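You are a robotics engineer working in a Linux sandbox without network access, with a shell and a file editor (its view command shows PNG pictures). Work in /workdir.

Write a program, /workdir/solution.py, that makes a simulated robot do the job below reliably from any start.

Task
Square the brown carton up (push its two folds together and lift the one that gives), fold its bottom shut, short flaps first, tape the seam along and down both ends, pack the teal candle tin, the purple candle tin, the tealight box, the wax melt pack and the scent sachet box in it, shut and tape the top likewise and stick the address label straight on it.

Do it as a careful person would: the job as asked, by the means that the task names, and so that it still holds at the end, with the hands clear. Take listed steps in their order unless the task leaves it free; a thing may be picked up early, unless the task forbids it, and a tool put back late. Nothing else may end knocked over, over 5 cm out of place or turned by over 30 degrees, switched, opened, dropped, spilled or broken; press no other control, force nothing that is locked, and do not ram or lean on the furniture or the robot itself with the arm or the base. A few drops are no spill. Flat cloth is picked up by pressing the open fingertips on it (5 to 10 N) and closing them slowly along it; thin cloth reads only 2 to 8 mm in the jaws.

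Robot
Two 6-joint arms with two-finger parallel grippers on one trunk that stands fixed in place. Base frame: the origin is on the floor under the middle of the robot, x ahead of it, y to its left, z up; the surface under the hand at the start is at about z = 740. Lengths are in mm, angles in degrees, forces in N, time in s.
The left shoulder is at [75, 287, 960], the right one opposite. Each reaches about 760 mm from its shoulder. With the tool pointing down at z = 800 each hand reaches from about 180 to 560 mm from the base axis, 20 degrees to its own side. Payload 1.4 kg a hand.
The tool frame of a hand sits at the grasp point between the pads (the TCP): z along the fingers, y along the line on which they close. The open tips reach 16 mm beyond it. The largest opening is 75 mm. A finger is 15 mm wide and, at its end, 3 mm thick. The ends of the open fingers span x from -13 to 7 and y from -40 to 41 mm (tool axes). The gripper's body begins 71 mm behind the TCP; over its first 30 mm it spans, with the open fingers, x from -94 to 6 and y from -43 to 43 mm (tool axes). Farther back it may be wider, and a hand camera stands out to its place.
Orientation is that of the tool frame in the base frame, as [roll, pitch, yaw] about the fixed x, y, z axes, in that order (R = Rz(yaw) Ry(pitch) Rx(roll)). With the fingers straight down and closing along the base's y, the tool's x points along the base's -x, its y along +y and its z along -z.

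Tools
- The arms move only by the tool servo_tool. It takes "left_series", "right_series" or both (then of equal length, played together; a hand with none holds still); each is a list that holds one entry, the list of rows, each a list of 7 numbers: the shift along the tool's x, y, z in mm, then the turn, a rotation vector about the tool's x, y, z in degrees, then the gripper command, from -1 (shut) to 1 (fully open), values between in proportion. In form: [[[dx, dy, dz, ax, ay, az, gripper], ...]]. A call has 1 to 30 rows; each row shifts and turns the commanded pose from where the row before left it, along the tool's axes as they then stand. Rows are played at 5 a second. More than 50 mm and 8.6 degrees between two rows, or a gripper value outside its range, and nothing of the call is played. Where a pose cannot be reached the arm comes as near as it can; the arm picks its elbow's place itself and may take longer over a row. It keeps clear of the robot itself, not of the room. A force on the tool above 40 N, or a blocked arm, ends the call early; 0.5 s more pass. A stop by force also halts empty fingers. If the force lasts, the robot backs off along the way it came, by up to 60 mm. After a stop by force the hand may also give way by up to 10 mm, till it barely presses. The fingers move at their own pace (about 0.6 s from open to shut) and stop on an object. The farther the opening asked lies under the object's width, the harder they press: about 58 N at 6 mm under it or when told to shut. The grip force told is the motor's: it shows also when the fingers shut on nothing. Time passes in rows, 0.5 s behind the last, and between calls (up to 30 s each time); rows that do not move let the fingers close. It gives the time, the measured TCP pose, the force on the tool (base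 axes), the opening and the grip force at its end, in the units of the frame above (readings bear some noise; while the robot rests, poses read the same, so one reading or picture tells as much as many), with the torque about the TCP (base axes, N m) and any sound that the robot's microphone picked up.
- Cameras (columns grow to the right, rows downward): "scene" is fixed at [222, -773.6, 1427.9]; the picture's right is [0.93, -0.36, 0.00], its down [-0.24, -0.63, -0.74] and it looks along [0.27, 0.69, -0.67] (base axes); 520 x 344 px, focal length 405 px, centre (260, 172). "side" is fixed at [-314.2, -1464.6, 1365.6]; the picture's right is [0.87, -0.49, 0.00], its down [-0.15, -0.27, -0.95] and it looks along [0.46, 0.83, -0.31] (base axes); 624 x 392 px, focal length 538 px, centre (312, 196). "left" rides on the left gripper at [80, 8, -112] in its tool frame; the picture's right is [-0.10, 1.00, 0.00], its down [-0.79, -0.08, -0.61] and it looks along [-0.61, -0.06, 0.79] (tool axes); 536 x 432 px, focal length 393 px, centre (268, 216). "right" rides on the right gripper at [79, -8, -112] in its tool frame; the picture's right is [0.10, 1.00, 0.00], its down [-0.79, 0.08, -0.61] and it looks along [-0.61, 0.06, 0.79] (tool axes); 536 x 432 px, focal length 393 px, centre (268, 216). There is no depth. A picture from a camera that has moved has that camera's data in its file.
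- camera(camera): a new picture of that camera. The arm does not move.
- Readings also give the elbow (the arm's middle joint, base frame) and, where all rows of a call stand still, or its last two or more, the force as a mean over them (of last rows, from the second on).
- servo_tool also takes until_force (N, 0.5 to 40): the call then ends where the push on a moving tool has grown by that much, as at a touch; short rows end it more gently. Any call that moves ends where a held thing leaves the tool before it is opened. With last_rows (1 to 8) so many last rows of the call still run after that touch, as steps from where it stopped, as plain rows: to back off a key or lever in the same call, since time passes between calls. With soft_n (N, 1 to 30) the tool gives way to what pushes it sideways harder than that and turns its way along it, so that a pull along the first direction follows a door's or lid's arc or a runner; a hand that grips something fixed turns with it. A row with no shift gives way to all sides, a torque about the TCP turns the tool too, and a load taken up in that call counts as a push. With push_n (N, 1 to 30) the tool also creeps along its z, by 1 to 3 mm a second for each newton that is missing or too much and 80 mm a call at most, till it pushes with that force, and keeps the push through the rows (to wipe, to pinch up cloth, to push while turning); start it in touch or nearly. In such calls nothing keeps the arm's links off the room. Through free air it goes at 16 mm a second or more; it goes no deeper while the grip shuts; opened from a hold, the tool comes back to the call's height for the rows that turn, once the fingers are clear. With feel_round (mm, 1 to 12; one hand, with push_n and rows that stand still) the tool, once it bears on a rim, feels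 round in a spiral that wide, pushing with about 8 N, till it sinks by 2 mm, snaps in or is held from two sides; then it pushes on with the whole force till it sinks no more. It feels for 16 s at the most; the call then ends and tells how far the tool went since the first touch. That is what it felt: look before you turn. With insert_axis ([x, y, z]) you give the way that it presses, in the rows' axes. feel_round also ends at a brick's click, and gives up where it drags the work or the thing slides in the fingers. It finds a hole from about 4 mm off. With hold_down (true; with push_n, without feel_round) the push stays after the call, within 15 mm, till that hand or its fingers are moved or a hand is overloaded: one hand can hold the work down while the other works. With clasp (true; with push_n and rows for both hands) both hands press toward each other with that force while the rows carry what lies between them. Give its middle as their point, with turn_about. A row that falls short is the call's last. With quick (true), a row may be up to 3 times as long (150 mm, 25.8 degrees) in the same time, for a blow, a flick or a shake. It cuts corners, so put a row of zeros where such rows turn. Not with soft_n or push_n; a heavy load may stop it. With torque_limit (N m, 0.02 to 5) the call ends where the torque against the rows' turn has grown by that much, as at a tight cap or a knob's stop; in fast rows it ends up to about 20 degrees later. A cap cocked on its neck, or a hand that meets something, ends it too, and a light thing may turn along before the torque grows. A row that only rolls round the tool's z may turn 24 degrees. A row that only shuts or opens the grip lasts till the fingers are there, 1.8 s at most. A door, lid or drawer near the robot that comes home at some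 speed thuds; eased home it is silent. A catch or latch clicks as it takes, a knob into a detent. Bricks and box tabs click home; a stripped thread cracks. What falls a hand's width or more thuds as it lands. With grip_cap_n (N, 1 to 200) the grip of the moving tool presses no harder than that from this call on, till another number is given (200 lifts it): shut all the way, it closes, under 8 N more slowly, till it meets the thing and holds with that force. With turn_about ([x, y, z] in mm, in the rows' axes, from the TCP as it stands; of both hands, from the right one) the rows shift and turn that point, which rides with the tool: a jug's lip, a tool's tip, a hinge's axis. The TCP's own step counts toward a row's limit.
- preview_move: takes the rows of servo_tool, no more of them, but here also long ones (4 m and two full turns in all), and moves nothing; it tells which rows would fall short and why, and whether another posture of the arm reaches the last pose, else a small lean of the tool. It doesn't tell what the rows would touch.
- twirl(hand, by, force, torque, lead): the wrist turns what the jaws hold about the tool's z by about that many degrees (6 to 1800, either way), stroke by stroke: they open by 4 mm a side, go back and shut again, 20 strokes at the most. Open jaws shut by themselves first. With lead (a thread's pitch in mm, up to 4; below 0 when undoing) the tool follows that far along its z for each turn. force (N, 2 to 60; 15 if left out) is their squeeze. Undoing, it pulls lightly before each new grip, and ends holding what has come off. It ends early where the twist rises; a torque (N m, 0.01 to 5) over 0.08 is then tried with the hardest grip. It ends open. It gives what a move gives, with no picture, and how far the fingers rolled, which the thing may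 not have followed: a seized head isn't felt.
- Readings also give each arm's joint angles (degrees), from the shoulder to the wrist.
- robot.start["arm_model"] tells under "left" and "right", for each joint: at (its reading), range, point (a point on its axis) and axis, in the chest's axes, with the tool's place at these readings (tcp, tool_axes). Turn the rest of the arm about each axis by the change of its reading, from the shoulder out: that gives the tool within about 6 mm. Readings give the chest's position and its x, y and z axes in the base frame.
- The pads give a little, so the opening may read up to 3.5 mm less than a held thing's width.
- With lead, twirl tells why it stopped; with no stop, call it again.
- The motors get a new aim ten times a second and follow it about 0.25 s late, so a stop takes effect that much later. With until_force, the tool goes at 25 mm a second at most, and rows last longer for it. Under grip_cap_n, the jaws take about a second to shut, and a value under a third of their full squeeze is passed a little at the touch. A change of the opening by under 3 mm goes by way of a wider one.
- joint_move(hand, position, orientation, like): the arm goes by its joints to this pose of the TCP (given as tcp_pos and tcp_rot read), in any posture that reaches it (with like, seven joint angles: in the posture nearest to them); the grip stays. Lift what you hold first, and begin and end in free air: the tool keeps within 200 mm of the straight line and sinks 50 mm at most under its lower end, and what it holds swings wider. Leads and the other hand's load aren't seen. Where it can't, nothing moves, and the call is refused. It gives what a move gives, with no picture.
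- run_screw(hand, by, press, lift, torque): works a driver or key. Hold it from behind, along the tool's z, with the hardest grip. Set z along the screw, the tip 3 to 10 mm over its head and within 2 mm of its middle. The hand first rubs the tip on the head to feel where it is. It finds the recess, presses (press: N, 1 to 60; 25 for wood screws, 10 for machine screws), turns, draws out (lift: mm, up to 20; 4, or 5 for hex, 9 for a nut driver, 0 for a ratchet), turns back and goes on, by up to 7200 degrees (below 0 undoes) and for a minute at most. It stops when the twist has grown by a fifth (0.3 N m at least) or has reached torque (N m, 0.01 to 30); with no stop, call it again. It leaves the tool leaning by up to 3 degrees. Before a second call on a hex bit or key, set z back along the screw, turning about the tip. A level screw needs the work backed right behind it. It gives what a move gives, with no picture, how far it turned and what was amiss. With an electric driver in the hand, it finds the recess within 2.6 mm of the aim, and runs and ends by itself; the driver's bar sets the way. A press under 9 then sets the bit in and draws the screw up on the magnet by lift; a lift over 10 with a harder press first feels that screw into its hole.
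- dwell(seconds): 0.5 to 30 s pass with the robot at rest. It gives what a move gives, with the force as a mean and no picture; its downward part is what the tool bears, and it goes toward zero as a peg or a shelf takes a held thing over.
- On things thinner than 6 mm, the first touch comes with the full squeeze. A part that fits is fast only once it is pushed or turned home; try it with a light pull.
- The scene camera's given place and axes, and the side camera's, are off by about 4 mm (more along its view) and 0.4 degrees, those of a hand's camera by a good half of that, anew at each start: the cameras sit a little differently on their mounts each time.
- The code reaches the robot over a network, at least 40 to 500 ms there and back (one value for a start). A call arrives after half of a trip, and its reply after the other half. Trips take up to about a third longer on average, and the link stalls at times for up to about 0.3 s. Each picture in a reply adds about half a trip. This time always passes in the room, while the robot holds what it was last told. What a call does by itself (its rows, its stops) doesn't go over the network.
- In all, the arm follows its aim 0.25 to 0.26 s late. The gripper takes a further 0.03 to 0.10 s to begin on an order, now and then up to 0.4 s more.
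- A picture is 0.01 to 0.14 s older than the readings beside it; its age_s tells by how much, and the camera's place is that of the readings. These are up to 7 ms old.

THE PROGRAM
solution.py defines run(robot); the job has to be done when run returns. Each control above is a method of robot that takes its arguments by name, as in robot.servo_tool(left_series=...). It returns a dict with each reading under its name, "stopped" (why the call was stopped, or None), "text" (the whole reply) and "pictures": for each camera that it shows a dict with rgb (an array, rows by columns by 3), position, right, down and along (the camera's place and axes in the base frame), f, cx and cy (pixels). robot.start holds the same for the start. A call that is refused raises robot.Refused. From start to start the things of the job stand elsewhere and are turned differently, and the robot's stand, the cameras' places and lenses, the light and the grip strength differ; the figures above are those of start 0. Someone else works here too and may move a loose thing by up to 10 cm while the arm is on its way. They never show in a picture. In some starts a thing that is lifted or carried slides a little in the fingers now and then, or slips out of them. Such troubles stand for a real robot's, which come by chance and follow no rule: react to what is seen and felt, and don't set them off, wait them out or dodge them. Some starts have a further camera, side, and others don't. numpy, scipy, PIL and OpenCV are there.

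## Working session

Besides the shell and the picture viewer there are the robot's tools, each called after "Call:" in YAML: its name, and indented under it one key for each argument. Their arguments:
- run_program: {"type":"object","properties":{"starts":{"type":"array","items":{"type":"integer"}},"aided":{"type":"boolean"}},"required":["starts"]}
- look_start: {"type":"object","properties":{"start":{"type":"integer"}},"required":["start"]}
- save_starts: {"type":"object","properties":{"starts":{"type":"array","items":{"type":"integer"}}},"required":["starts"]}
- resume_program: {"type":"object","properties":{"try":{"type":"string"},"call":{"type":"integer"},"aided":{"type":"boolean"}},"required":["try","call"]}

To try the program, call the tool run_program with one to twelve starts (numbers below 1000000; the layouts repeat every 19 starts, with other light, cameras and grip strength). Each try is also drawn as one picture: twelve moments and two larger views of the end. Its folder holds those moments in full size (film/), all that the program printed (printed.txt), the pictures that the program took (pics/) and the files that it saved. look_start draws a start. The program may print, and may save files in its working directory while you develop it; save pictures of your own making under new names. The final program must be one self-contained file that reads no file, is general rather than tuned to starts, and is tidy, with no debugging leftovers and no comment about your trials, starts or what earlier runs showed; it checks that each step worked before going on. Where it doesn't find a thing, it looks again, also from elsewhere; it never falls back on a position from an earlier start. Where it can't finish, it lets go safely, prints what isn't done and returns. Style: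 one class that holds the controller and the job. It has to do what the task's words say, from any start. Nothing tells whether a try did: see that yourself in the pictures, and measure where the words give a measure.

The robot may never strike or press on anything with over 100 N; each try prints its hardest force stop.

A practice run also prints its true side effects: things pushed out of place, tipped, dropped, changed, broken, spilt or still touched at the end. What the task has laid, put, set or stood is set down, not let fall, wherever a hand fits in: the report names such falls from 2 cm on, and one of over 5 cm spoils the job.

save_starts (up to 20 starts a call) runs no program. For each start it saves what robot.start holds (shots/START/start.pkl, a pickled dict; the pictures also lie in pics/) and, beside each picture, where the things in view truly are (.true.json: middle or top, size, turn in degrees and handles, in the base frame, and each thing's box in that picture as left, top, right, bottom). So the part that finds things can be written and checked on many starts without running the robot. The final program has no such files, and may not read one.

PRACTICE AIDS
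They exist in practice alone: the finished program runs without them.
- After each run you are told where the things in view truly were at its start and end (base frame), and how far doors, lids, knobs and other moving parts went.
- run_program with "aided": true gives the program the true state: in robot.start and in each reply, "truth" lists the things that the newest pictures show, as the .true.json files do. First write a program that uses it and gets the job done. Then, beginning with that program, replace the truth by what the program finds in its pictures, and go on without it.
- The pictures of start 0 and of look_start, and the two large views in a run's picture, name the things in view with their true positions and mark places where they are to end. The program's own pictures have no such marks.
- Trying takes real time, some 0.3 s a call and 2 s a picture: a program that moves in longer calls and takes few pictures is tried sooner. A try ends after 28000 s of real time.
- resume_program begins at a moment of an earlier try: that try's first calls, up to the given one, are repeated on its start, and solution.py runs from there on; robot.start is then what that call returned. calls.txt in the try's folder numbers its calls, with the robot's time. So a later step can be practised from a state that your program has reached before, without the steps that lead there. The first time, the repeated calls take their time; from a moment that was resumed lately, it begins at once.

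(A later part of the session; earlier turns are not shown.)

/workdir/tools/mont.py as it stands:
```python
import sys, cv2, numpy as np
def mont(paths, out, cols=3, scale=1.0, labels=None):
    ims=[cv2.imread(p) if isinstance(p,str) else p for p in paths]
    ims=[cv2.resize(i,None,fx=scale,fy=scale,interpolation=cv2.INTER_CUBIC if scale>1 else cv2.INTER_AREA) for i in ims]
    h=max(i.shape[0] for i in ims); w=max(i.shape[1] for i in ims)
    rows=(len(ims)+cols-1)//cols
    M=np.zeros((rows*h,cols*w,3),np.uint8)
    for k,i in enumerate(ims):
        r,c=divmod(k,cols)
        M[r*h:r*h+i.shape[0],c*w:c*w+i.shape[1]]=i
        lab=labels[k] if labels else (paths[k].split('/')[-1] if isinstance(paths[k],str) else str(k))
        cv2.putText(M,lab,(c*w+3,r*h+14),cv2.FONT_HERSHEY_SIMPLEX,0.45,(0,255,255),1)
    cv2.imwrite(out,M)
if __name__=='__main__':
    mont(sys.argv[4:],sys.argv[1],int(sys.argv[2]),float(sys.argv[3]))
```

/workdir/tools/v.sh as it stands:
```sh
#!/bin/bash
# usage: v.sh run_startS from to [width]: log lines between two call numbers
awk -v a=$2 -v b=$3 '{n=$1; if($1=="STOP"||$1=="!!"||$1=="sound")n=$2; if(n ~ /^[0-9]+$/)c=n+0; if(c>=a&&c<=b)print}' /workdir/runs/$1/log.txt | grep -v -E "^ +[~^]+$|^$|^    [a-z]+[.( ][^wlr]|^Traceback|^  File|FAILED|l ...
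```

```bash
cd /workdir; POS='s/x/x/' tools/v.sh 077_start0 505 582 330; python tools/mont.py view/a.png 2 1 runs/077_start0/film/11* $(ls runs/077_start0/pics/*right.png | tail -1) runs/077_start4/film/11* $(ls runs/077_start4/pics/*right.png | tail -1)
```

```text
508 spot scent sachet box (298 20 -49) moved (6 12 3) 1.00 0.80 err (0 -1 0)
511 took scent sachet box 38.8 R(304 11 748)(-0 -1 1) C(471 -110 792)y-56t90 c(-36 38 26)y-55t0 c(40 49 26)y-10t0 fbf=90 kbf=90 kw=92 lbf=90 lw=88 t(-53 -26 25)y-2t0 w(53 -11 19)y-4t0
517 spot carton (407 -149 -56) moved (-3 10 2) 1.00 0.34 err (-1 6 1)
520 in [ 2.7 -0.1 -2.2] R(413 -113 847)(-2 -0 0) C(471 -110 792)y-56t90 c(-36 38 26)y-55t0 c(40 49 26)y-10t0 fbf=90 kw=92 lbf=90 lw=88 s(-14 25 113)y1t5 t(-53 -26 25)y-2t0 w(53 -11 19)y-4t0
524 put scent sachet box [ 1. 0.1 -2.8] R(414 -113 792)(-2 -1 2) C(471 -110 792)y-56t90 c(-36 38 26)y-55t0 c(40 49 26)y-10t0 fbf=90 kbf=90 kw=92 lbf=90 lw=88 rbf=90 s(-14 28 57)y1t5 t(-53 -26 25)y-2t0 w(53 -11 19)y-4t0
526 out R(410 -118 948)(2 0 -0) C(471 -110 792)y-56t90 c(-36 38 26)y-55t0 c(40 49 26)y-10t0 kw=92 lbf=90 lw=88 rw=88 s(-14 28 56)y0t0 t(-53 -26 25)y-2t0 w(53 -11 19)y-4t0
##### scent call 527 t 1039.7
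527 plan folding 0.58 [-42. 10. 45. -4. 106. 36. -26. 8. 29.] 2.6s
530 spot carton (407 -157 -56) moved (0 -8 -0) 1.00 0.73 err (-1 -2 0)
549 held 15 L(409 -83 817)(4 -4 10) R(487 -189 806)(-5 11 13) C(472 -111 792)y-56t90 c(-35 38 26)y-56t0 c(41 48 26)y-10t0 fbf=90 lbf=90 ltf=114 lw=88 rbf=90 rtf=134 rw=88 s(-14 28 56)y0t0 t(-53 -26 25)y-2t0 w(53 -11 19)y-4t0
552 let go L(414 -92 814)(2 -2 13) R(482 -193 885)(0 0 -1) C(472 -111 792)y-56t90 c(-35 38 26)y-56t0 c(40 49 26)y-10t1 fbf=90 kbf=90 lbf=90 ltf=114 lw=88 rtf=81 rw=88 s(-14 28 56)y0t0 t(-53 -26 25)y-2t0 w(53 -11 19)y-4t0
552 plan folding 1.00 [-16. -12. 11. -19. 17. 18. 34. 15. 18.] 0.4s
566 held 4 L(415 -91 814)(3 -1 0) R(407 -175 849)(-2 -4 4) C(467 -25 792)y-24t90 c(-36 37 26)y-56t0 c(41 47 26)y-11t0 fbf=90 kbf=90 ktf=10 kw=91 lbf=90 ltf=108 lw=89 rtf=81 s(-15 25 56)y0t0 t(-55 -28 25)y-3t0 w(52 -11 19)y-5t0
568 let go L(400 -68 887)(2 -3 0) R(408 -186 840)(-4 -2 9) C(465 -24 792)y-23t90 c(-35 37 26)y-56t0 c(41 48 26)y-11t0 kbf=90 ktf=10 kw=91 lbf=90 ltf=69 lw=89 rtf=81 s(-14 26 56)y0t0 t(-55 -28 25)y-3t0 w(52 -10 19)y-5t0
568 plan folding 1.00 [ 52. 5. 21. -24. 13. 21. 5. 15. 10.] 0.2s
579 held 1 L(393 -105 849)(0 3 1) R(408 -186 840)(-3 -3 10) C(465 -24 792)y-23t90 c(-35 37 26)y-56t0 c(41 48 26)y-11t0 kbf=90 ktf=11 kw=91 lbf=90 ltf=85 lw=89 rtf=81 s(-14 26 56)y0t0 t(-55 -28 25)y-3t0 w(52 -10 19)y-5t0
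581 let go L(431 -81 910)(-4 3 -1) R(369 -202 908)(3 1 -0) C(465 -24 792)y-23t90 c(-35 37 26)y-56t0 c(41 48 26)y-11t0 fbf=90 kw=91 ltf=68 lw=89 rtf=81 rw=89 s(-14 26 56)y0t0 t(-55 -28 25)y-2t0 w(52 -10 19)y-5t0
##### shut2 call 581 t 1144.5
```

View /workdir/view/a.png

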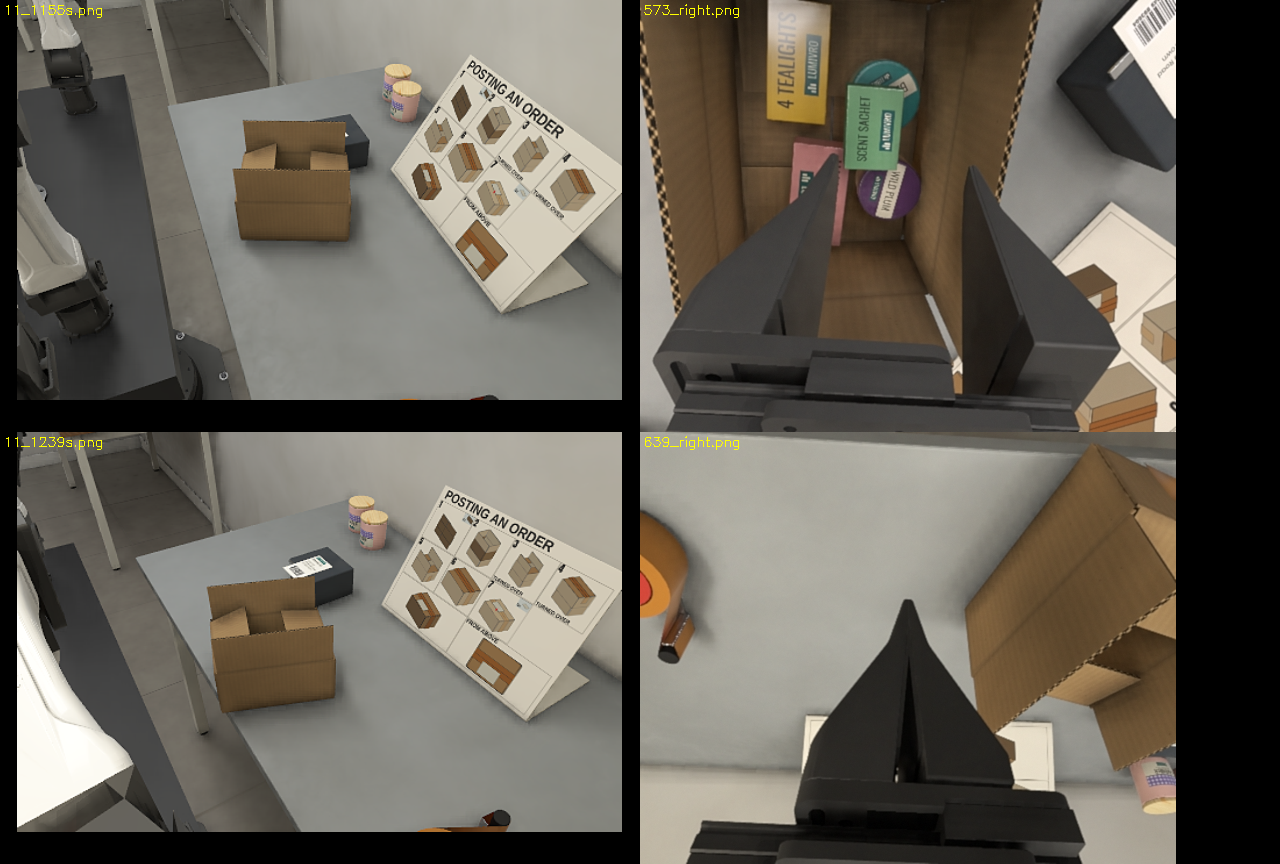

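```bash
cd /workdir; wc -l src/*.py; cat src/a_head.py src/b_motion.py
```

```text
  320 src/a_head.py
  285 src/a_sight.py
  296 src/b_motion.py
  214 src/c_survey.py
  180 src/d_goods.py
  331 src/e_square.py
  282 src/f_carton.py
   60 src/h_job.py
 1968 total
"""Squares a flat carton, shuts and tapes its bottom, packs it, shuts and tapes its top and labels it.

Lengths are in mm, angles in degrees and forces in N, in the robot's base frame.
A pose is a pair (position, rotation matrix).
"""
from types import SimpleNamespace

import cv2
import numpy as np
from scipy import ndimage
from scipy.spatial import cKDTree
from scipy.spatial.transform import Rotation

HANDS = ('left', 'right')
SIDE = {'left': 1, 'right': -1}
OTHER = {'left': 'right', 'right': 'left'}
TABLE = 740.0
UP = np.array([0.0, 0.0, 1.0])

# The arms
JOINT_LOW = np.array([-148, -88, 14, -88, 2, -118.0])
JOINT_HIGH = np.array([173, 118, 160, 88, 178, 118.0])
STIFFNESS = np.array([340, 370, 350, 17, 13, 10.0])      # N m / rad
LEVER = np.array([7, 7, 6, 4, 3, 2.0])                   # about how far a degree moves the hand
ARM_GAP = 12.0                                           # the arms let each other come no nearer
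BODY = [((35, 0, 835), (125, 435, 25)), ((-50, 0, 1300), (30, 30, 450)),     # boxes: centre and half size
        ((60, 300, 900), (45, 45, 50)), ((60, -300, 900), (45, 45, 50))]
ARM_SPREAD = [0.4, 0.8, 1.0, 2, 2, 3, 0.6, 0.6, 1.5, 2, 2, 2]     # how far joints and tool are apt to be off
SCENE_SPREAD = [0.4, 0.4, 0.4, 4, 4, 8]
FLANGE = np.array([[0, 0, 1.0], [0, 1, 0], [-1, 0, 0]])
DOWN = np.diag([-1.0, 1, -1])
TIP = 16.0                                               # fingertips beyond the TCP
OPEN = 75.0
CAMERA = np.array([80.0, 0, -112])                       # a hand's camera, in tool axes
SIGHT = np.array([-0.47, 0, 0.88])                       # and the line of sight that is freest of the fingers

# Balls that fill a hand, in tool axes: x, y, z, radius. A finger's y counts from its pad.
FINGER = np.array([[-3, 1, 11, 5], [-5, 2, 0, 6], [-6, 3, -14, 7], [-21, 2, -14, 6],
                   [-6, 6, -30, 9], [-27, 5, -30, 9], [-45, 4, -37, 6], [-7, 12, -53, 13],
                   [-33, 12, -53, 13], [-60, 11, -55, 11], [-85, 10, -60, 10.0]])
PALM = np.array([[x, y, -80, 12] for x in (-83, -57, -31, -6) for y in (-33, 0, 33)]
                + [[-44, 0, z, 30] for z in (-110, -140, -170)]
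                + [[x, 0, -123, 7] for x in (10, 35, 60)] + [[92, 0, -120, 19.0]])
BEHIND = 42                                              # the last balls of a hull, behind the fingers' ends

# How the left and the right hand may stand when their fingertips push: yaw, pitch and roll
STANCES = [(-110, -20, 90), (-25, 10, 60), (-60, -15, 50), (-90, 0, 110), (-25, 10, 60), (-50, 15, 60)]

# The carton: half its length and width between the creases, a wall's height and a flap's length
HALF_LONG, HALF_WIDE, WALL, FLAP, CARD = 106.8, 76.7, 101.0, 76.0, 3.0
# The angles through which its right wall is led to square it
OPENING = np.array([0, 0, 20, 30, 45, 60, 70, 80, 90, 100, 105, 112, 115, 125, 135, 145, 120, 100, 80.0])
# Its forms: the span across it, the height of its walls and how far the long flaps on top of them are folded
TUBE, UPENDED, LYING, UPRIGHT = (253, 153, 90), (153, 177, 0), (180, 153, 90), (153, 104, 0)

# The tape gun, in its own axes (x from handle to nose, z off its side plate)
ROLLER = np.array([138, -52, 0.0])
GUN_GRIP = np.array([-42.0, -17, 0])
GUN_CENTRE = np.array([15.0, -5, 0])
GUN_HEIGHT = 29.0                                        # of its axes, when it lies on the table
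GUN_WEIGHT = 3.5
GUN_BALLS = np.array([[*spot, z, 22.0] for z in (-8, 8) for spot in
                      ((73, 8), (54, 41), (16, 41), (-3, 8), (16, -25), (54, -25), (100, -25), (138, -45))]
                     + [[x, -17, 0, 18] for x in (-45, -75, -105, -140)])
# The way of its roller once the tape holds the flaps: along the seam, over the creases, and the gun's lean
TAPING = np.array([(50, 14, 12), (0, 14, 35), (-45, 14, 58), (-85, 14, 68), (-125, 0, 68), (-120, -75, 68),
                   (-120, -75, 30)])

# Hue, saturation and brightness, where the table is grey with a brightness of 1
COLOURS = {'teal': ((160, 190), (0.28, 1), (0.15, 9)), 'purple': ((260, 325), (0.17, 1), (0.12, 9)),
           'yellow': ((35, 56), (0.42, 1), (0.25, 9)), 'pink': ((-18, 15), (0.14, 0.5), (0.45, 9)),
           'green': ((95, 152), (0.12, 0.6), (0.3, 9)), 'red': ((-10, 14), (0.36, 1), (0.2, 9)),
           'brown': ((21, 37), (0.26, 1), (0.2, 9)), 'tape': ((18, 35), (0.56, 1), (0.2, 9)),
           'white': ((0, 360), (0, 0.2), (1.2, 9)), 'black': ((0, 360), (0, 0.35), (0, 0.62))}
GLOSSY = ('teal', 'purple')


class Failed(Exception):
    """A step could not be done."""


class Slipped(Exception):
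    """What a hand should hold is not in it."""


def turn(axis, angle):
    """Rotation matrices about the x (0), y (1) or z (2) axis."""
    angle = np.radians(np.asarray(angle, float))
    i, j = (axis + 1) % 3, (axis + 2) % 3
    matrix = np.zeros(angle.shape + (3, 3))
    matrix[..., axis, axis] = 1
    matrix[..., i, i] = matrix[..., j, j] = np.cos(angle)
    matrix[..., j, i] = np.sin(angle)
    matrix[..., i, j] = -np.sin(angle)
    return matrix


def rx(angle):
    return turn(0, angle)


def ry(angle):
    return turn(1, angle)


def rz(angle):
    return turn(2, angle)


def vec(*values):
    return np.array(values, float)


def sin(angle):
    return np.sin(np.radians(angle))


def cos(angle):
    return np.cos(np.radians(angle))


def wrap(angle, period=360.0):
    return (angle + period / 2) % period - period / 2


def capped(vector, length):
    return vector * length / max(length, np.linalg.norm(vector))


def points(x, y, z):
    return np.stack(np.broadcast_arrays(x, y, z), -1).astype(float)


def within(place, x, y, z):
    """Points on or over the table, given in the axes of a place: x, y and yaw."""
    return points(place[0] + x * cos(place[2]) - y * sin(place[2]),
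                  place[1] + x * sin(place[2]) + y * cos(place[2]), TABLE + z)


def area(xs, ys, z):
    """The x, y and z of points that fill a rectangle."""
    x, y = np.meshgrid(*[np.linspace(*ends, int(np.ptp(ends) / 30) + 2) for ends in (xs, ys)])
    return np.array([x.ravel(), y.ravel(), np.full(x.size, z)])


def filled(rows, count):
    """Rows of numbers with count steps from each to the next."""
    rows = np.array(rows, float)
    stops = np.linspace(0, len(rows) - 1, (len(rows) - 1) * count + 1)
    return np.array([np.interp(stops, np.arange(len(rows)), column) for column in rows.T]).T


def grid(liked, ranges, count=9):
    """A liked place, followed by places that fill the ranges of x, y and yaw."""
    places = np.array(np.meshgrid(*[np.linspace(*ends, count) for ends in ranges])).reshape(3, -1).T
    return np.vstack([np.clip(liked, *np.transpose(ranges)), places])


def cramped(place):
    """Whether a carton that is squared at this place lies too near the robot to be stood up from there."""
    return place[0] < 360 + 2.5 * (place[2] + 90)


def heading(vector):
    return np.degrees(np.arctan2(vector[..., 1], vector[..., 0]))


def tool(yaw, pitch=0.0, roll=0.0):
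    """The tool pointing down; pitch leans the fingers toward the heading yaw, roll to its left."""
    return rz(yaw) @ ry(-np.asarray(pitch, float)) @ rx(roll) @ DOWN


def at_tip(point, rot):
    """The pose that has its fingertips at this point."""
    return point - TIP * rot[..., 2], rot


def shifted(pose, offset):
    return pose[0] + offset, pose[1]


def spelled(make, numbers):
    """For each hand, the list of poses that a maker of paths gives for these numbers."""
    return {hand: list(zip(pos[0], np.broadcast_to(rot[0], pos[0].shape + (3,))))
            for hand, (pos, rot) in make(*numbers[:, None, None]).items()}


def blend(start, end, share):
    step = Rotation.from_matrix(start[1].T @ end[1]).as_rotvec()
    return start[0] + (end[0] - start[0]) * share, start[1] @ Rotation.from_rotvec(step * share).as_matrix()


def apart(first, second):
    """The distance and the angle between two poses."""
    return (np.linalg.norm(first[0] - second[0]),
            np.degrees(Rotation.from_matrix(first[1].T @ second[1]).magnitude()))


def forward(hand, joints):
    """The tool's pose, and the places of shoulder, elbow, the two wrist joints and the wrist's motor."""
    joints = np.asarray(joints, float)
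    side = SIDE[hand]
    rot = rz(-side * joints[..., 0])
    shoulder = vec(60, 300 * side, 960) + rot @ vec(20, 0, 0)
    rot = rot @ ry(joints[..., 1])
    elbow = shoulder + rot @ vec(0, 0, 264)
    rot = rot @ ry(joints[..., 2] - 90)
    wrist = elbow + rot @ vec(245, 0, 60)
    rot = rot @ ry(joints[..., 3])
    knuckle = wrist + rot @ vec(74, 0, 0)
    motor = knuckle + rot @ vec(0, 0, 60)
    rot = rot @ rz(side * (joints[..., 4] - 90)) @ rx(-side * joints[..., 5])
    return (knuckle + rot @ vec(166.3, 0, -44), rot @ FLANGE), (shoulder, elbow, wrist, knuckle, motor)


def inverse(hand, pose):
    """The joint angles of a pose or of many; nan where the arm is too short."""
    pos, rot = pose
    side = SIDE[hand]
    knuckle = pos - 166.3 * rot[..., 2] - 44 * rot[..., 0] - vec(60, 300 * side, 960)
    swing = heading(knuckle)
    rest = rz(-swing) @ rot @ FLANGE.T
    yaw = np.degrees(np.arcsin(np.clip(rest[..., 1, 0], -1, 1)))
    pitch = wrap(np.degrees(np.arctan2(-rest[..., 2, 0], rest[..., 0, 0])) - 90) + 90
    rest = np.swapaxes(ry(pitch) @ rz(yaw), -1, -2) @ rest
    roll = np.degrees(np.arctan2(rest[..., 2, 1], rest[..., 1, 1]))
    out = np.hypot(knuckle[..., 0], knuckle[..., 1]) - 20 - 74 * cos(pitch)
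    rise = knuckle[..., 2] + 74 * sin(pitch)
    forearm = np.hypot(245, 60)
    with np.errstate(invalid='ignore'):
        bend = np.arccos((out ** 2 + rise ** 2 - 264 ** 2 - forearm ** 2) / (2 * 264 * forearm))
    lift = np.degrees(np.arctan2(out, rise) - np.arctan2(forearm * np.sin(bend), 264 + forearm * np.cos(bend)))
    elbow = np.degrees(bend + np.arctan2(60, 245))
    return np.stack([-side * swing, lift, elbow, pitch - lift - elbow + 90, 90 + side * yaw, -side * roll], -1)


def slack(joints):
    """How far the nearest joint is from its end; a nearly stretched elbow counts by the reach that is left."""
    reach = 250 * (1 - cos((joints[..., 2] - JOINT_LOW[2]) / 2)) - 2
    return np.nan_to_num(np.minimum(np.minimum(joints - JOINT_LOW, JOINT_HIGH - joints).min(-1), reach), nan=-99.0)


def stretch(hand, pose):
    """About how far a pose has the wrist from the shoulder."""
    return np.linalg.norm(pose[0] - pose[1] @ vec(44, 0, 230) - vec(60, 300 * SIDE[hand], 960), axis=-1)


def levers(hand, joints, point):
    """How far a point that rides with the tool moves with each joint, in m / rad."""
    (pos, rot), _ = forward(hand, joints + np.degrees(1e-4) * np.eye(7, 6))
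    moved = pos + rot @ (rot[6].T @ (point - pos[6]))
    return (moved[:6] - point) / 0.1


def loaded(hand, pose, *loads):
    """The aim at which the soft arm rests at this pose while it exerts the (point, force) loads."""
    joints = inverse(hand, pose)
    if slack(joints) < -20:
        return pose
    torque = sum(levers(hand, joints, point) @ force for point, force in loads)
    return forward(hand, np.clip(joints + np.degrees(torque / STIFFNESS), JOINT_LOW + 1, JOINT_HIGH - 1))[0]


def tip_of(pose):
    return pose[0] + TIP * pose[1][..., 2]


def pushing(hand, pose, force):
    """The aim for pushing with the fingertips."""
    return loaded(hand, pose, (tip_of(pose), force))


def hull(hand, joints, width=0.0, held=None):
    """Centres and radii of the balls that fill an arm, its hand and what that holds."""
    (pos, rot), (shoulder, elbow, wrist, knuckle, motor) = forward(hand, joints)
    finger = FINGER + vec(0, width / 2, 0, 0)
    fingers = np.stack([finger, finger * vec(1, -1, 1, 1)], 1).reshape(-1, 4)
    balls = np.vstack(([] if held is None else [held]) + [fingers, PALM])
    centres = pos[..., None, :] + balls[:, :3] @ np.swapaxes(rot, -1, -2)
    links = [motor, (knuckle + wrist) / 2] + [wrist + (elbow - wrist) * k / 5 for k in range(6)]
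    links += [(elbow + shoulder) / 2]
    return (np.float32(np.concatenate([centres, np.stack(links, -2)], -2)),
            np.float32(np.concatenate([balls[:, 3], [34, 36, 38, 38, 38, 42, 52, 60, 52]])))


def block(centre, rot, half):
    """A box that the hands keep clear of; centre and rot may differ from moment to moment."""
    return np.float32(centre)[..., None, :], np.float32(rot), np.float32(half)


def clearance(centres, radii, blocks):
    """The least distance between balls and boxes."""
    least = np.full(centres.shape[:-2], 999.0)
    for centre, rot, half in blocks:
        x, y, z = np.moveaxis(np.abs((centres - centre) @ rot) - half, -1, 0)
        distance = np.sqrt(np.maximum(x, 0) ** 2 + np.maximum(y, 0) ** 2 + np.maximum(z, 0) ** 2)
        distance += np.minimum(np.maximum(np.maximum(x, y), z), 0)
        least = np.minimum(least, (distance - radii).min(-1))
    return least


def spacing(first, second):
    """The least distance between two hulls."""
    (a, ra), (b, rb) = first, second
    square = (a ** 2).sum(-1)[..., None] + (b ** 2).sum(-1)[..., None, :] - 2 * a @ np.swapaxes(b, -1, -2)
    return (np.sqrt(np.maximum(square, 0)) - ra[:, None] - rb).min((-1, -2))


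def standing_blocks(place, top, short=0.0, long=0.0):
    """The walls of a standing carton and its upper flaps, which are folded in by these angles."""
    blocks = []
    for side, out, half, angle, drop in ((0, HALF_LONG, HALF_WIDE, short, 4), (90, HALF_WIDE, HALF_LONG, long, 0)):
        for outward, folded in zip(rz([place[2] + side + 180, place[2] + side]),
                                   angle if isinstance(angle, tuple) else (angle, angle)):
            foot = within(place, 0, 0, 0) + out * outward[:, 0]
            height = top - drop
            flap = outward @ ry(-np.asarray(folded))
            blocks += [block(foot + UP * height / 2, outward, (2, half, height / 2)),
                       block(foot + UP * height + flap[..., 2] * FLAP / 2, flap, (2, half, FLAP / 2))]
    return blocks


def gun_rotation(trail, lean):
    """The gun nose down, its nose leaning by this much toward the heading that it leaves the tape at."""
    return rz(trail) @ rx(90) @ rz(np.asarray(lean, float) - 90)


class Packer:
    """The controller and the job."""

    def __init__(self, robot):
        self.robot = robot
        self.state = robot.start
        self.error = {'left': np.zeros(12), 'right': np.zeros(12), 'scene': np.zeros(6)}
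        self.command = {hand: self.reading(hand) for hand in HANDS}
        self.aim = dict(self.command)
        self.sag = {hand: np.zeros(3) for hand in HANDS}
        self.weight = dict.fromkeys(HANDS)
        self.grip = {hand: OPEN if self.width(hand) > OPEN - 5 else 0.0 for hand in HANDS}
        self.held = dict.fromkeys(HANDS)
        self.holding = set()
        self.empty = dict.fromkeys(HANDS, 5.0)
        self.grey = {}
        self.places = {}
        self.shapes = dict(SHAPES)
        self.random = np.random.default_rng(1)
        self.blocks = {'table': [block((500, 0, TABLE - 50), np.eye(3), (700, 1200, 50))],
                       'robot': [block(centre, np.eye(3), half) for centre, half in BODY]}

    # Readings

    def reading(self, hand):
        rot = Rotation.from_euler('xyz', self.state[hand + '_tcp_rot'], degrees=True).as_matrix()
        return vec(*self.state[hand + '_tcp_pos']), rot

    def pose(self, hand):
        return true_pose(hand, self.reading(hand), self.error[hand])

    def lag(self, hand):
        return tip_of(self.aim[hand]) - self.tip(hand)

    def tip(self, hand):
        return tip_of(self.pose(hand))

    def width(self, hand):
        return self.state[hand + '_grip_width']

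    def joints(self, hand):
        return inverse(hand, self.pose(hand))

    def told(self, hand, joints):
        """What an arm's joints read in a posture; the robot keeps to its limits by these."""
        error = self.error[hand]
        return inverse(hand, corrected(forward(hand, joints)[0], -error[6:])) - error[:6]

    def slack(self, hand, joints):
        """How far the nearest joint is from its end, or the hand's camera from its own upper arm."""
        (pos, rot), (shoulder, elbow, *_) = forward(hand, np.nan_to_num(joints))
        gaps = [np.linalg.norm(pos + rot @ CAMERA - shoulder - share * (elbow - shoulder), axis=-1)
                for share in (0, 0.25, 0.5)]
        return np.minimum(slack(self.told(hand, joints)), (np.min(gaps, 0) - 70) / 3)

    def force(self, hand):
        return vec(*self.state.get(hand + '_mean force', self.state[hand + '_wrist_force']))

    def effort(self, hand):
        """The push of the fingertips, told from how far they stay behind their aim."""
        lever = levers(hand, self.joints(hand), self.tip(hand))
        give = 1000 * lever.T @ (lever / STIFFNESS[:, None])
        return np.linalg.solve(give, self.lag(hand))

    # Motion

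    def order(self, hand, aim):
        """What to tell a soft arm so that it comes to rest at its aim."""
        if self.weight[hand] is not None:
            aim = loaded(hand, aim, (aim[0] + aim[1] @ self.weight[hand], GUN_WEIGHT * UP))
        return read_pose(hand, (aim[0] + self.sag[hand], aim[1]), self.error[hand])

    def play(self, paths, step=40.0, rest=0, **options):
        """Moves the hands together through their lists of aims. Returns why they stopped short, or None."""
        dense = {hand: [self.command[hand]] for hand in paths}
        for goals in zip(*paths.values()):
            goals = [self.order(hand, goal) for hand, goal in zip(paths, goals)]
            gaps = np.array([apart(dense[hand][-1], goal) for hand, goal in zip(paths, goals)])
            count = max(1, int(np.ceil((gaps / (step, min(8.0, step / 3))).max())))
            for hand, goal in zip(paths, goals):
                start = dense[hand][-1]
                dense[hand] += [blend(start, goal, (k + 1) / count) for k in range(count)]
        self.aim.update({hand: path[-1] for hand, path in paths.items()})
        rows = {}
        for hand, poses in dense.items():
            poses += poses[-1:] * rest
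            rows[hand] = [[*(a[1].T @ (b[0] - a[0])).tolist(),
                           *Rotation.from_matrix(a[1].T @ b[1]).as_rotvec(degrees=True).tolist(),
                           float(2 * self.grip[hand] / OPEN - 1)] for a, b in zip(poses, poses[1:])]
        count = len(next(iter(rows.values())))
        for first in range(0, count, 30):
            self.state = self.robot.servo_tool(
                **{hand + '_series': [rows[hand][first:first + 30]] for hand in rows}, **options)
            self.command.update({hand: dense[hand][min(first + 30, count)] for hand in paths})
            short = [hand for hand in paths if any(key.startswith(hand + ' hand out') for key in self.state)]
            for hand in HANDS if self.state['stopped'] else short:
                self.command[hand] = self.reading(hand)
            if self.state['stopped'] or short:
                self.aim.update({hand: self.pose(hand) for hand in (HANDS if self.state['stopped'] else paths)})
            if any(self.held[hand] is not None and self.width(hand) < self.empty[hand] for hand in HANDS):
                raise Slipped
            if self.state['stopped'] or short:
                return self.state['stopped'] or 'out of reach'
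        return None

    def move(self, hand, *poses, **options):
        return self.play({hand: poses}, **options)

    def shift(self, hand, offset, **options):
        return self.move(hand, shifted(self.aim[hand], offset), **options)

    def follow(self, paths, limit, tries=3):
        """Leads fingertips along poses against what resists them, with up to this force. Returns their lag."""
        for goals in zip(*paths.values()):
            for _ in range(tries):
                self.play({hand: [pushing(hand, goal, capped(self.effort(hand), limit))]
                           for hand, goal in zip(paths, goals)}, step=10)
                lag = max(np.linalg.norm(tip_of(goal) - self.tip(hand)) for hand, goal in zip(paths, goals))
                if lag < 5:
                    break
        return lag

    def feel(self, steps, count, give):
        """Moves hands by their steps until their fingertips stay behind by give. Returns where they met something."""
        lags = {hand: [] for hand in steps}
        met = {}
        for _ in range(count):
            moving = [hand for hand in steps if hand not in met]
            stopped = self.play({hand: [shifted(self.aim[hand], steps[hand])] for hand in moving})
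            for hand in moving:
                way = steps[hand] / np.linalg.norm(steps[hand])
                lags[hand].append(self.lag(hand) @ way)
                behind = lags[hand][-1] - min(lags[hand])
                if stopped or behind > give:
                    met[hand] = self.tip(hand) - 0.45 * behind * way
                    self.sag[hand] += np.clip(min(lags[hand]), -3, 3) * way
                elif behind < 1.5:
                    self.sag[hand] += 0.7 * (self.lag(hand) - lags[hand][-1] * way)
            if len(met) == len(steps):
                return met
        return None

    def wait(self, seconds):
        self.state = self.robot.dwell(seconds=seconds)

    def set_grip(self, hand, width, **options):
        self.grip[hand] = width
        self.move(hand, self.aim[hand], **options)

    def obstacles(self, *ignored):
        return [item for name, items in self.blocks.items() if name not in ignored for item in items]

    def hull(self, hand, joints, width=None):
        return hull(hand, joints, self.grip[hand] if width is None else width, self.held[hand])

    def gap(self, postures, width=None):
        """How much nearer the arms may come from these postures; an arm that has none stays as it is."""
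        hulls = [self.hull(hand, self.told(hand, postures[hand]), width) if hand in postures
                 else self.hull(hand, self.told(hand, self.joints(hand))) for hand in HANDS]
        return np.nan_to_num(spacing(*hulls)) - ARM_GAP

    def room(self, hand, joints):
        """For each posture, how far the arm stays from things, from the other arm and from its joints' ends."""
        return np.fmin.reduce([clearance(*self.hull(hand, joints), self.obstacles()), 4 * self.slack(hand, joints),
                               self.gap({hand: joints})])

    def route(self, hand, start, goal):
        """Joint postures that lead from start to goal clear of everything."""
        def line(first, second):
            count = int(np.abs((second - first) * LEVER).sum() / 15) + 2
            return first + (second - first) * np.linspace(0, 1, count)[:, None]

        def free(first, second):
            path = line(first, second)
            needed = np.minimum.reduce([np.full(len(path), wanted)] + [
                have - 2 + 0.15 * np.abs((path - end) * LEVER).sum(-1) for end, have in ends])
            return (self.room(hand, path) >= needed).all()

        ends = [(end, self.room(hand, end)) for end in (start, goal)]
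        for wanted in (30.0, 15.0, 6.0):
            if free(start, goal):
                return line(start, goal)
            trees = [[[start]], [[goal]]]
            for attempt in range(250):
                grown, other = trees[attempt % 2], trees[1 - attempt % 2]
                branch = grown[self.random.integers(len(grown))]
                pos, rot = forward(hand, branch[-1])[0]
                node = inverse(hand, (pos + self.random.normal((0, 0, 50), 50), rot))
                if slack(node) < 3 or attempt % 3 == 2:
                    node = branch[-1] + self.random.normal(0, (15, 12, 12, 25, 25, 30))
                if not free(branch[-1], node):
                    continue
                grown.append(branch + [node])
                for twig in sorted(other, key=lambda twig: np.abs((twig[-1] - node) * LEVER).sum())[:2]:
                    if free(node, twig[-1]):
                        nodes = (branch + [node] + twig[::-1])[::1 if attempt % 2 == 0 else -1]
                        path = []
                        while len(nodes) > 1:
                            far = next(k for k in range(len(nodes) - 1, 0, -1)
                                       if k == 1 or free(nodes[0], nodes[k]))
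                            path.append(line(nodes[0], nodes[far]))
                            nodes = nodes[far:]
                        return np.vstack(path)
        raise Failed(f'the {hand} hand finds no free way')

    def travel(self, hand, goal, step=40.0):
        """Takes a hand through free air to a pose."""
        target = inverse(hand, goal)
        if self.slack(hand, target) < 0:
            raise Failed(f'the {hand} hand cannot reach where it has to go')
        for _ in range(3):
            start = inverse(hand, self.aim[hand])
            path = self.route(hand, start if slack(start) > 0 else self.joints(hand), target)
            poses = [self.aim[hand]]
            dense = list(zip(*forward(hand, path)[0]))
            for pose, following in zip(dense, dense[1:]):
                distance, angle = apart(poses[-1], following)
                if distance > step or angle > min(8.0, step / 3):
                    poses.append(pose)
            if not self.move(hand, *poses[1:], goal, step=step):
                self.sag[hand] = capped(self.sag[hand] + self.lag(hand), 10)
                return
        raise Failed(f'the {hand} hand was stopped on its way')

    def rate(self, paths, solid, touched, width):
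        """Marks for alternative paths, given for each hand as poses [alternative, moment].

        A mark of 1 means room enough; below 0 something is in the way. There are marks for the joints' ends,
        for the blocks and for the other arm. The fingers' ends may meet the touched blocks.
        """
        joints = {hand: inverse(hand, path) for hand, path in paths.items()}
        marks = [np.fmax(self.slack(hand, joints[hand]) / 12, -2 - stretch(hand, paths[hand]) / 200).min(-1)
                 for hand in paths]
        reach = np.min(marks, 0)
        able = reach > -1.5
        joints = {hand: angles[able] for hand, angles in joints.items()}
        rooms = [np.minimum(clearance(centres, radii, solid) / 15,
                            clearance(centres[..., -BEHIND:, :], radii[-BEHIND:], touched) / 10)
                 for centres, radii in (self.hull(hand, angles, width) for hand, angles in joints.items())]
        if len(self.holding | set(paths)) == 2:
            rooms.append(self.gap(joints, width) / 15)
        for room in rooms:
            marks.append(reach.copy())
            marks[-1][able] = room.min(-1)
        return np.minimum(marks, 1)

    def plan(self, make, ranges, solid, touched=(), width=None):
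        """Searches for the numbers with which make gives the paths that have the most room.

        Each range is (lowest, liked, highest). Returns the numbers and their lowest mark.
        """
        low, liked, high = np.array(ranges, float).T
        best = None
        for _ in range(3):
            numbers = np.vstack([liked, self.random.triangular(low, liked, high, (400, len(low)))])
            elite, scores = np.zeros((0, len(low))), np.zeros((0, 2))
            for attempt in range(20):
                marks = self.rate(make(*numbers.T[..., None]), solid, touched, width)
                cost = (((numbers - liked) / (high - low)) ** 2).sum(-1) * (1 if attempt < 4 else 0.4)
                scores = np.vstack([scores, np.stack([marks.min(0) + 0.3 * marks.sum(0) - cost, marks.min(0)], -1)])
                order = np.argsort(-scores[:, 0])[:24]
                elite, scores = np.vstack([elite, numbers])[order], scores[order]
                if attempt >= 3 and scores[0, 1] > 0.9:
                    break
                first, second, third = elite[self.random.integers(len(elite), size=(3, 90))]
                numbers = first + 0.7 * (second - third) + self.random.normal(0, 0.02, first.shape) * (high - low)
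                numbers = np.clip(numbers, low, high)
            if best is None or scores[0, 1] > best[1]:
                best = elite[0], scores[0, 1]
            if best[1] > 0.45 or len(low) < 5:
                break
        return best

    def gather(self, poses, width=0.0):
        """Takes one hand or both through free air to their poses."""
        if width is not None:
            self.grip.update(dict.fromkeys(poses, width))
        for hand in set(HANDS) - set(poses) - self.holding:
            self.park(hand)
        for hand in sorted(poses, key=lambda hand: -self.room(hand, inverse(hand, poses[hand]))):
            self.travel(hand, poses[hand])

    def settle(self, hand, goal, **options):
        """Moves a hand to a pose in free air and makes up for what it stays short of it."""
        self.move(hand, goal, **options)
        for _ in range(2):
            if np.linalg.norm(self.lag(hand)) > 1.5:
                self.sag[hand] = capped(self.sag[hand] + self.lag(hand), 12)
                self.move(hand, goal)
```

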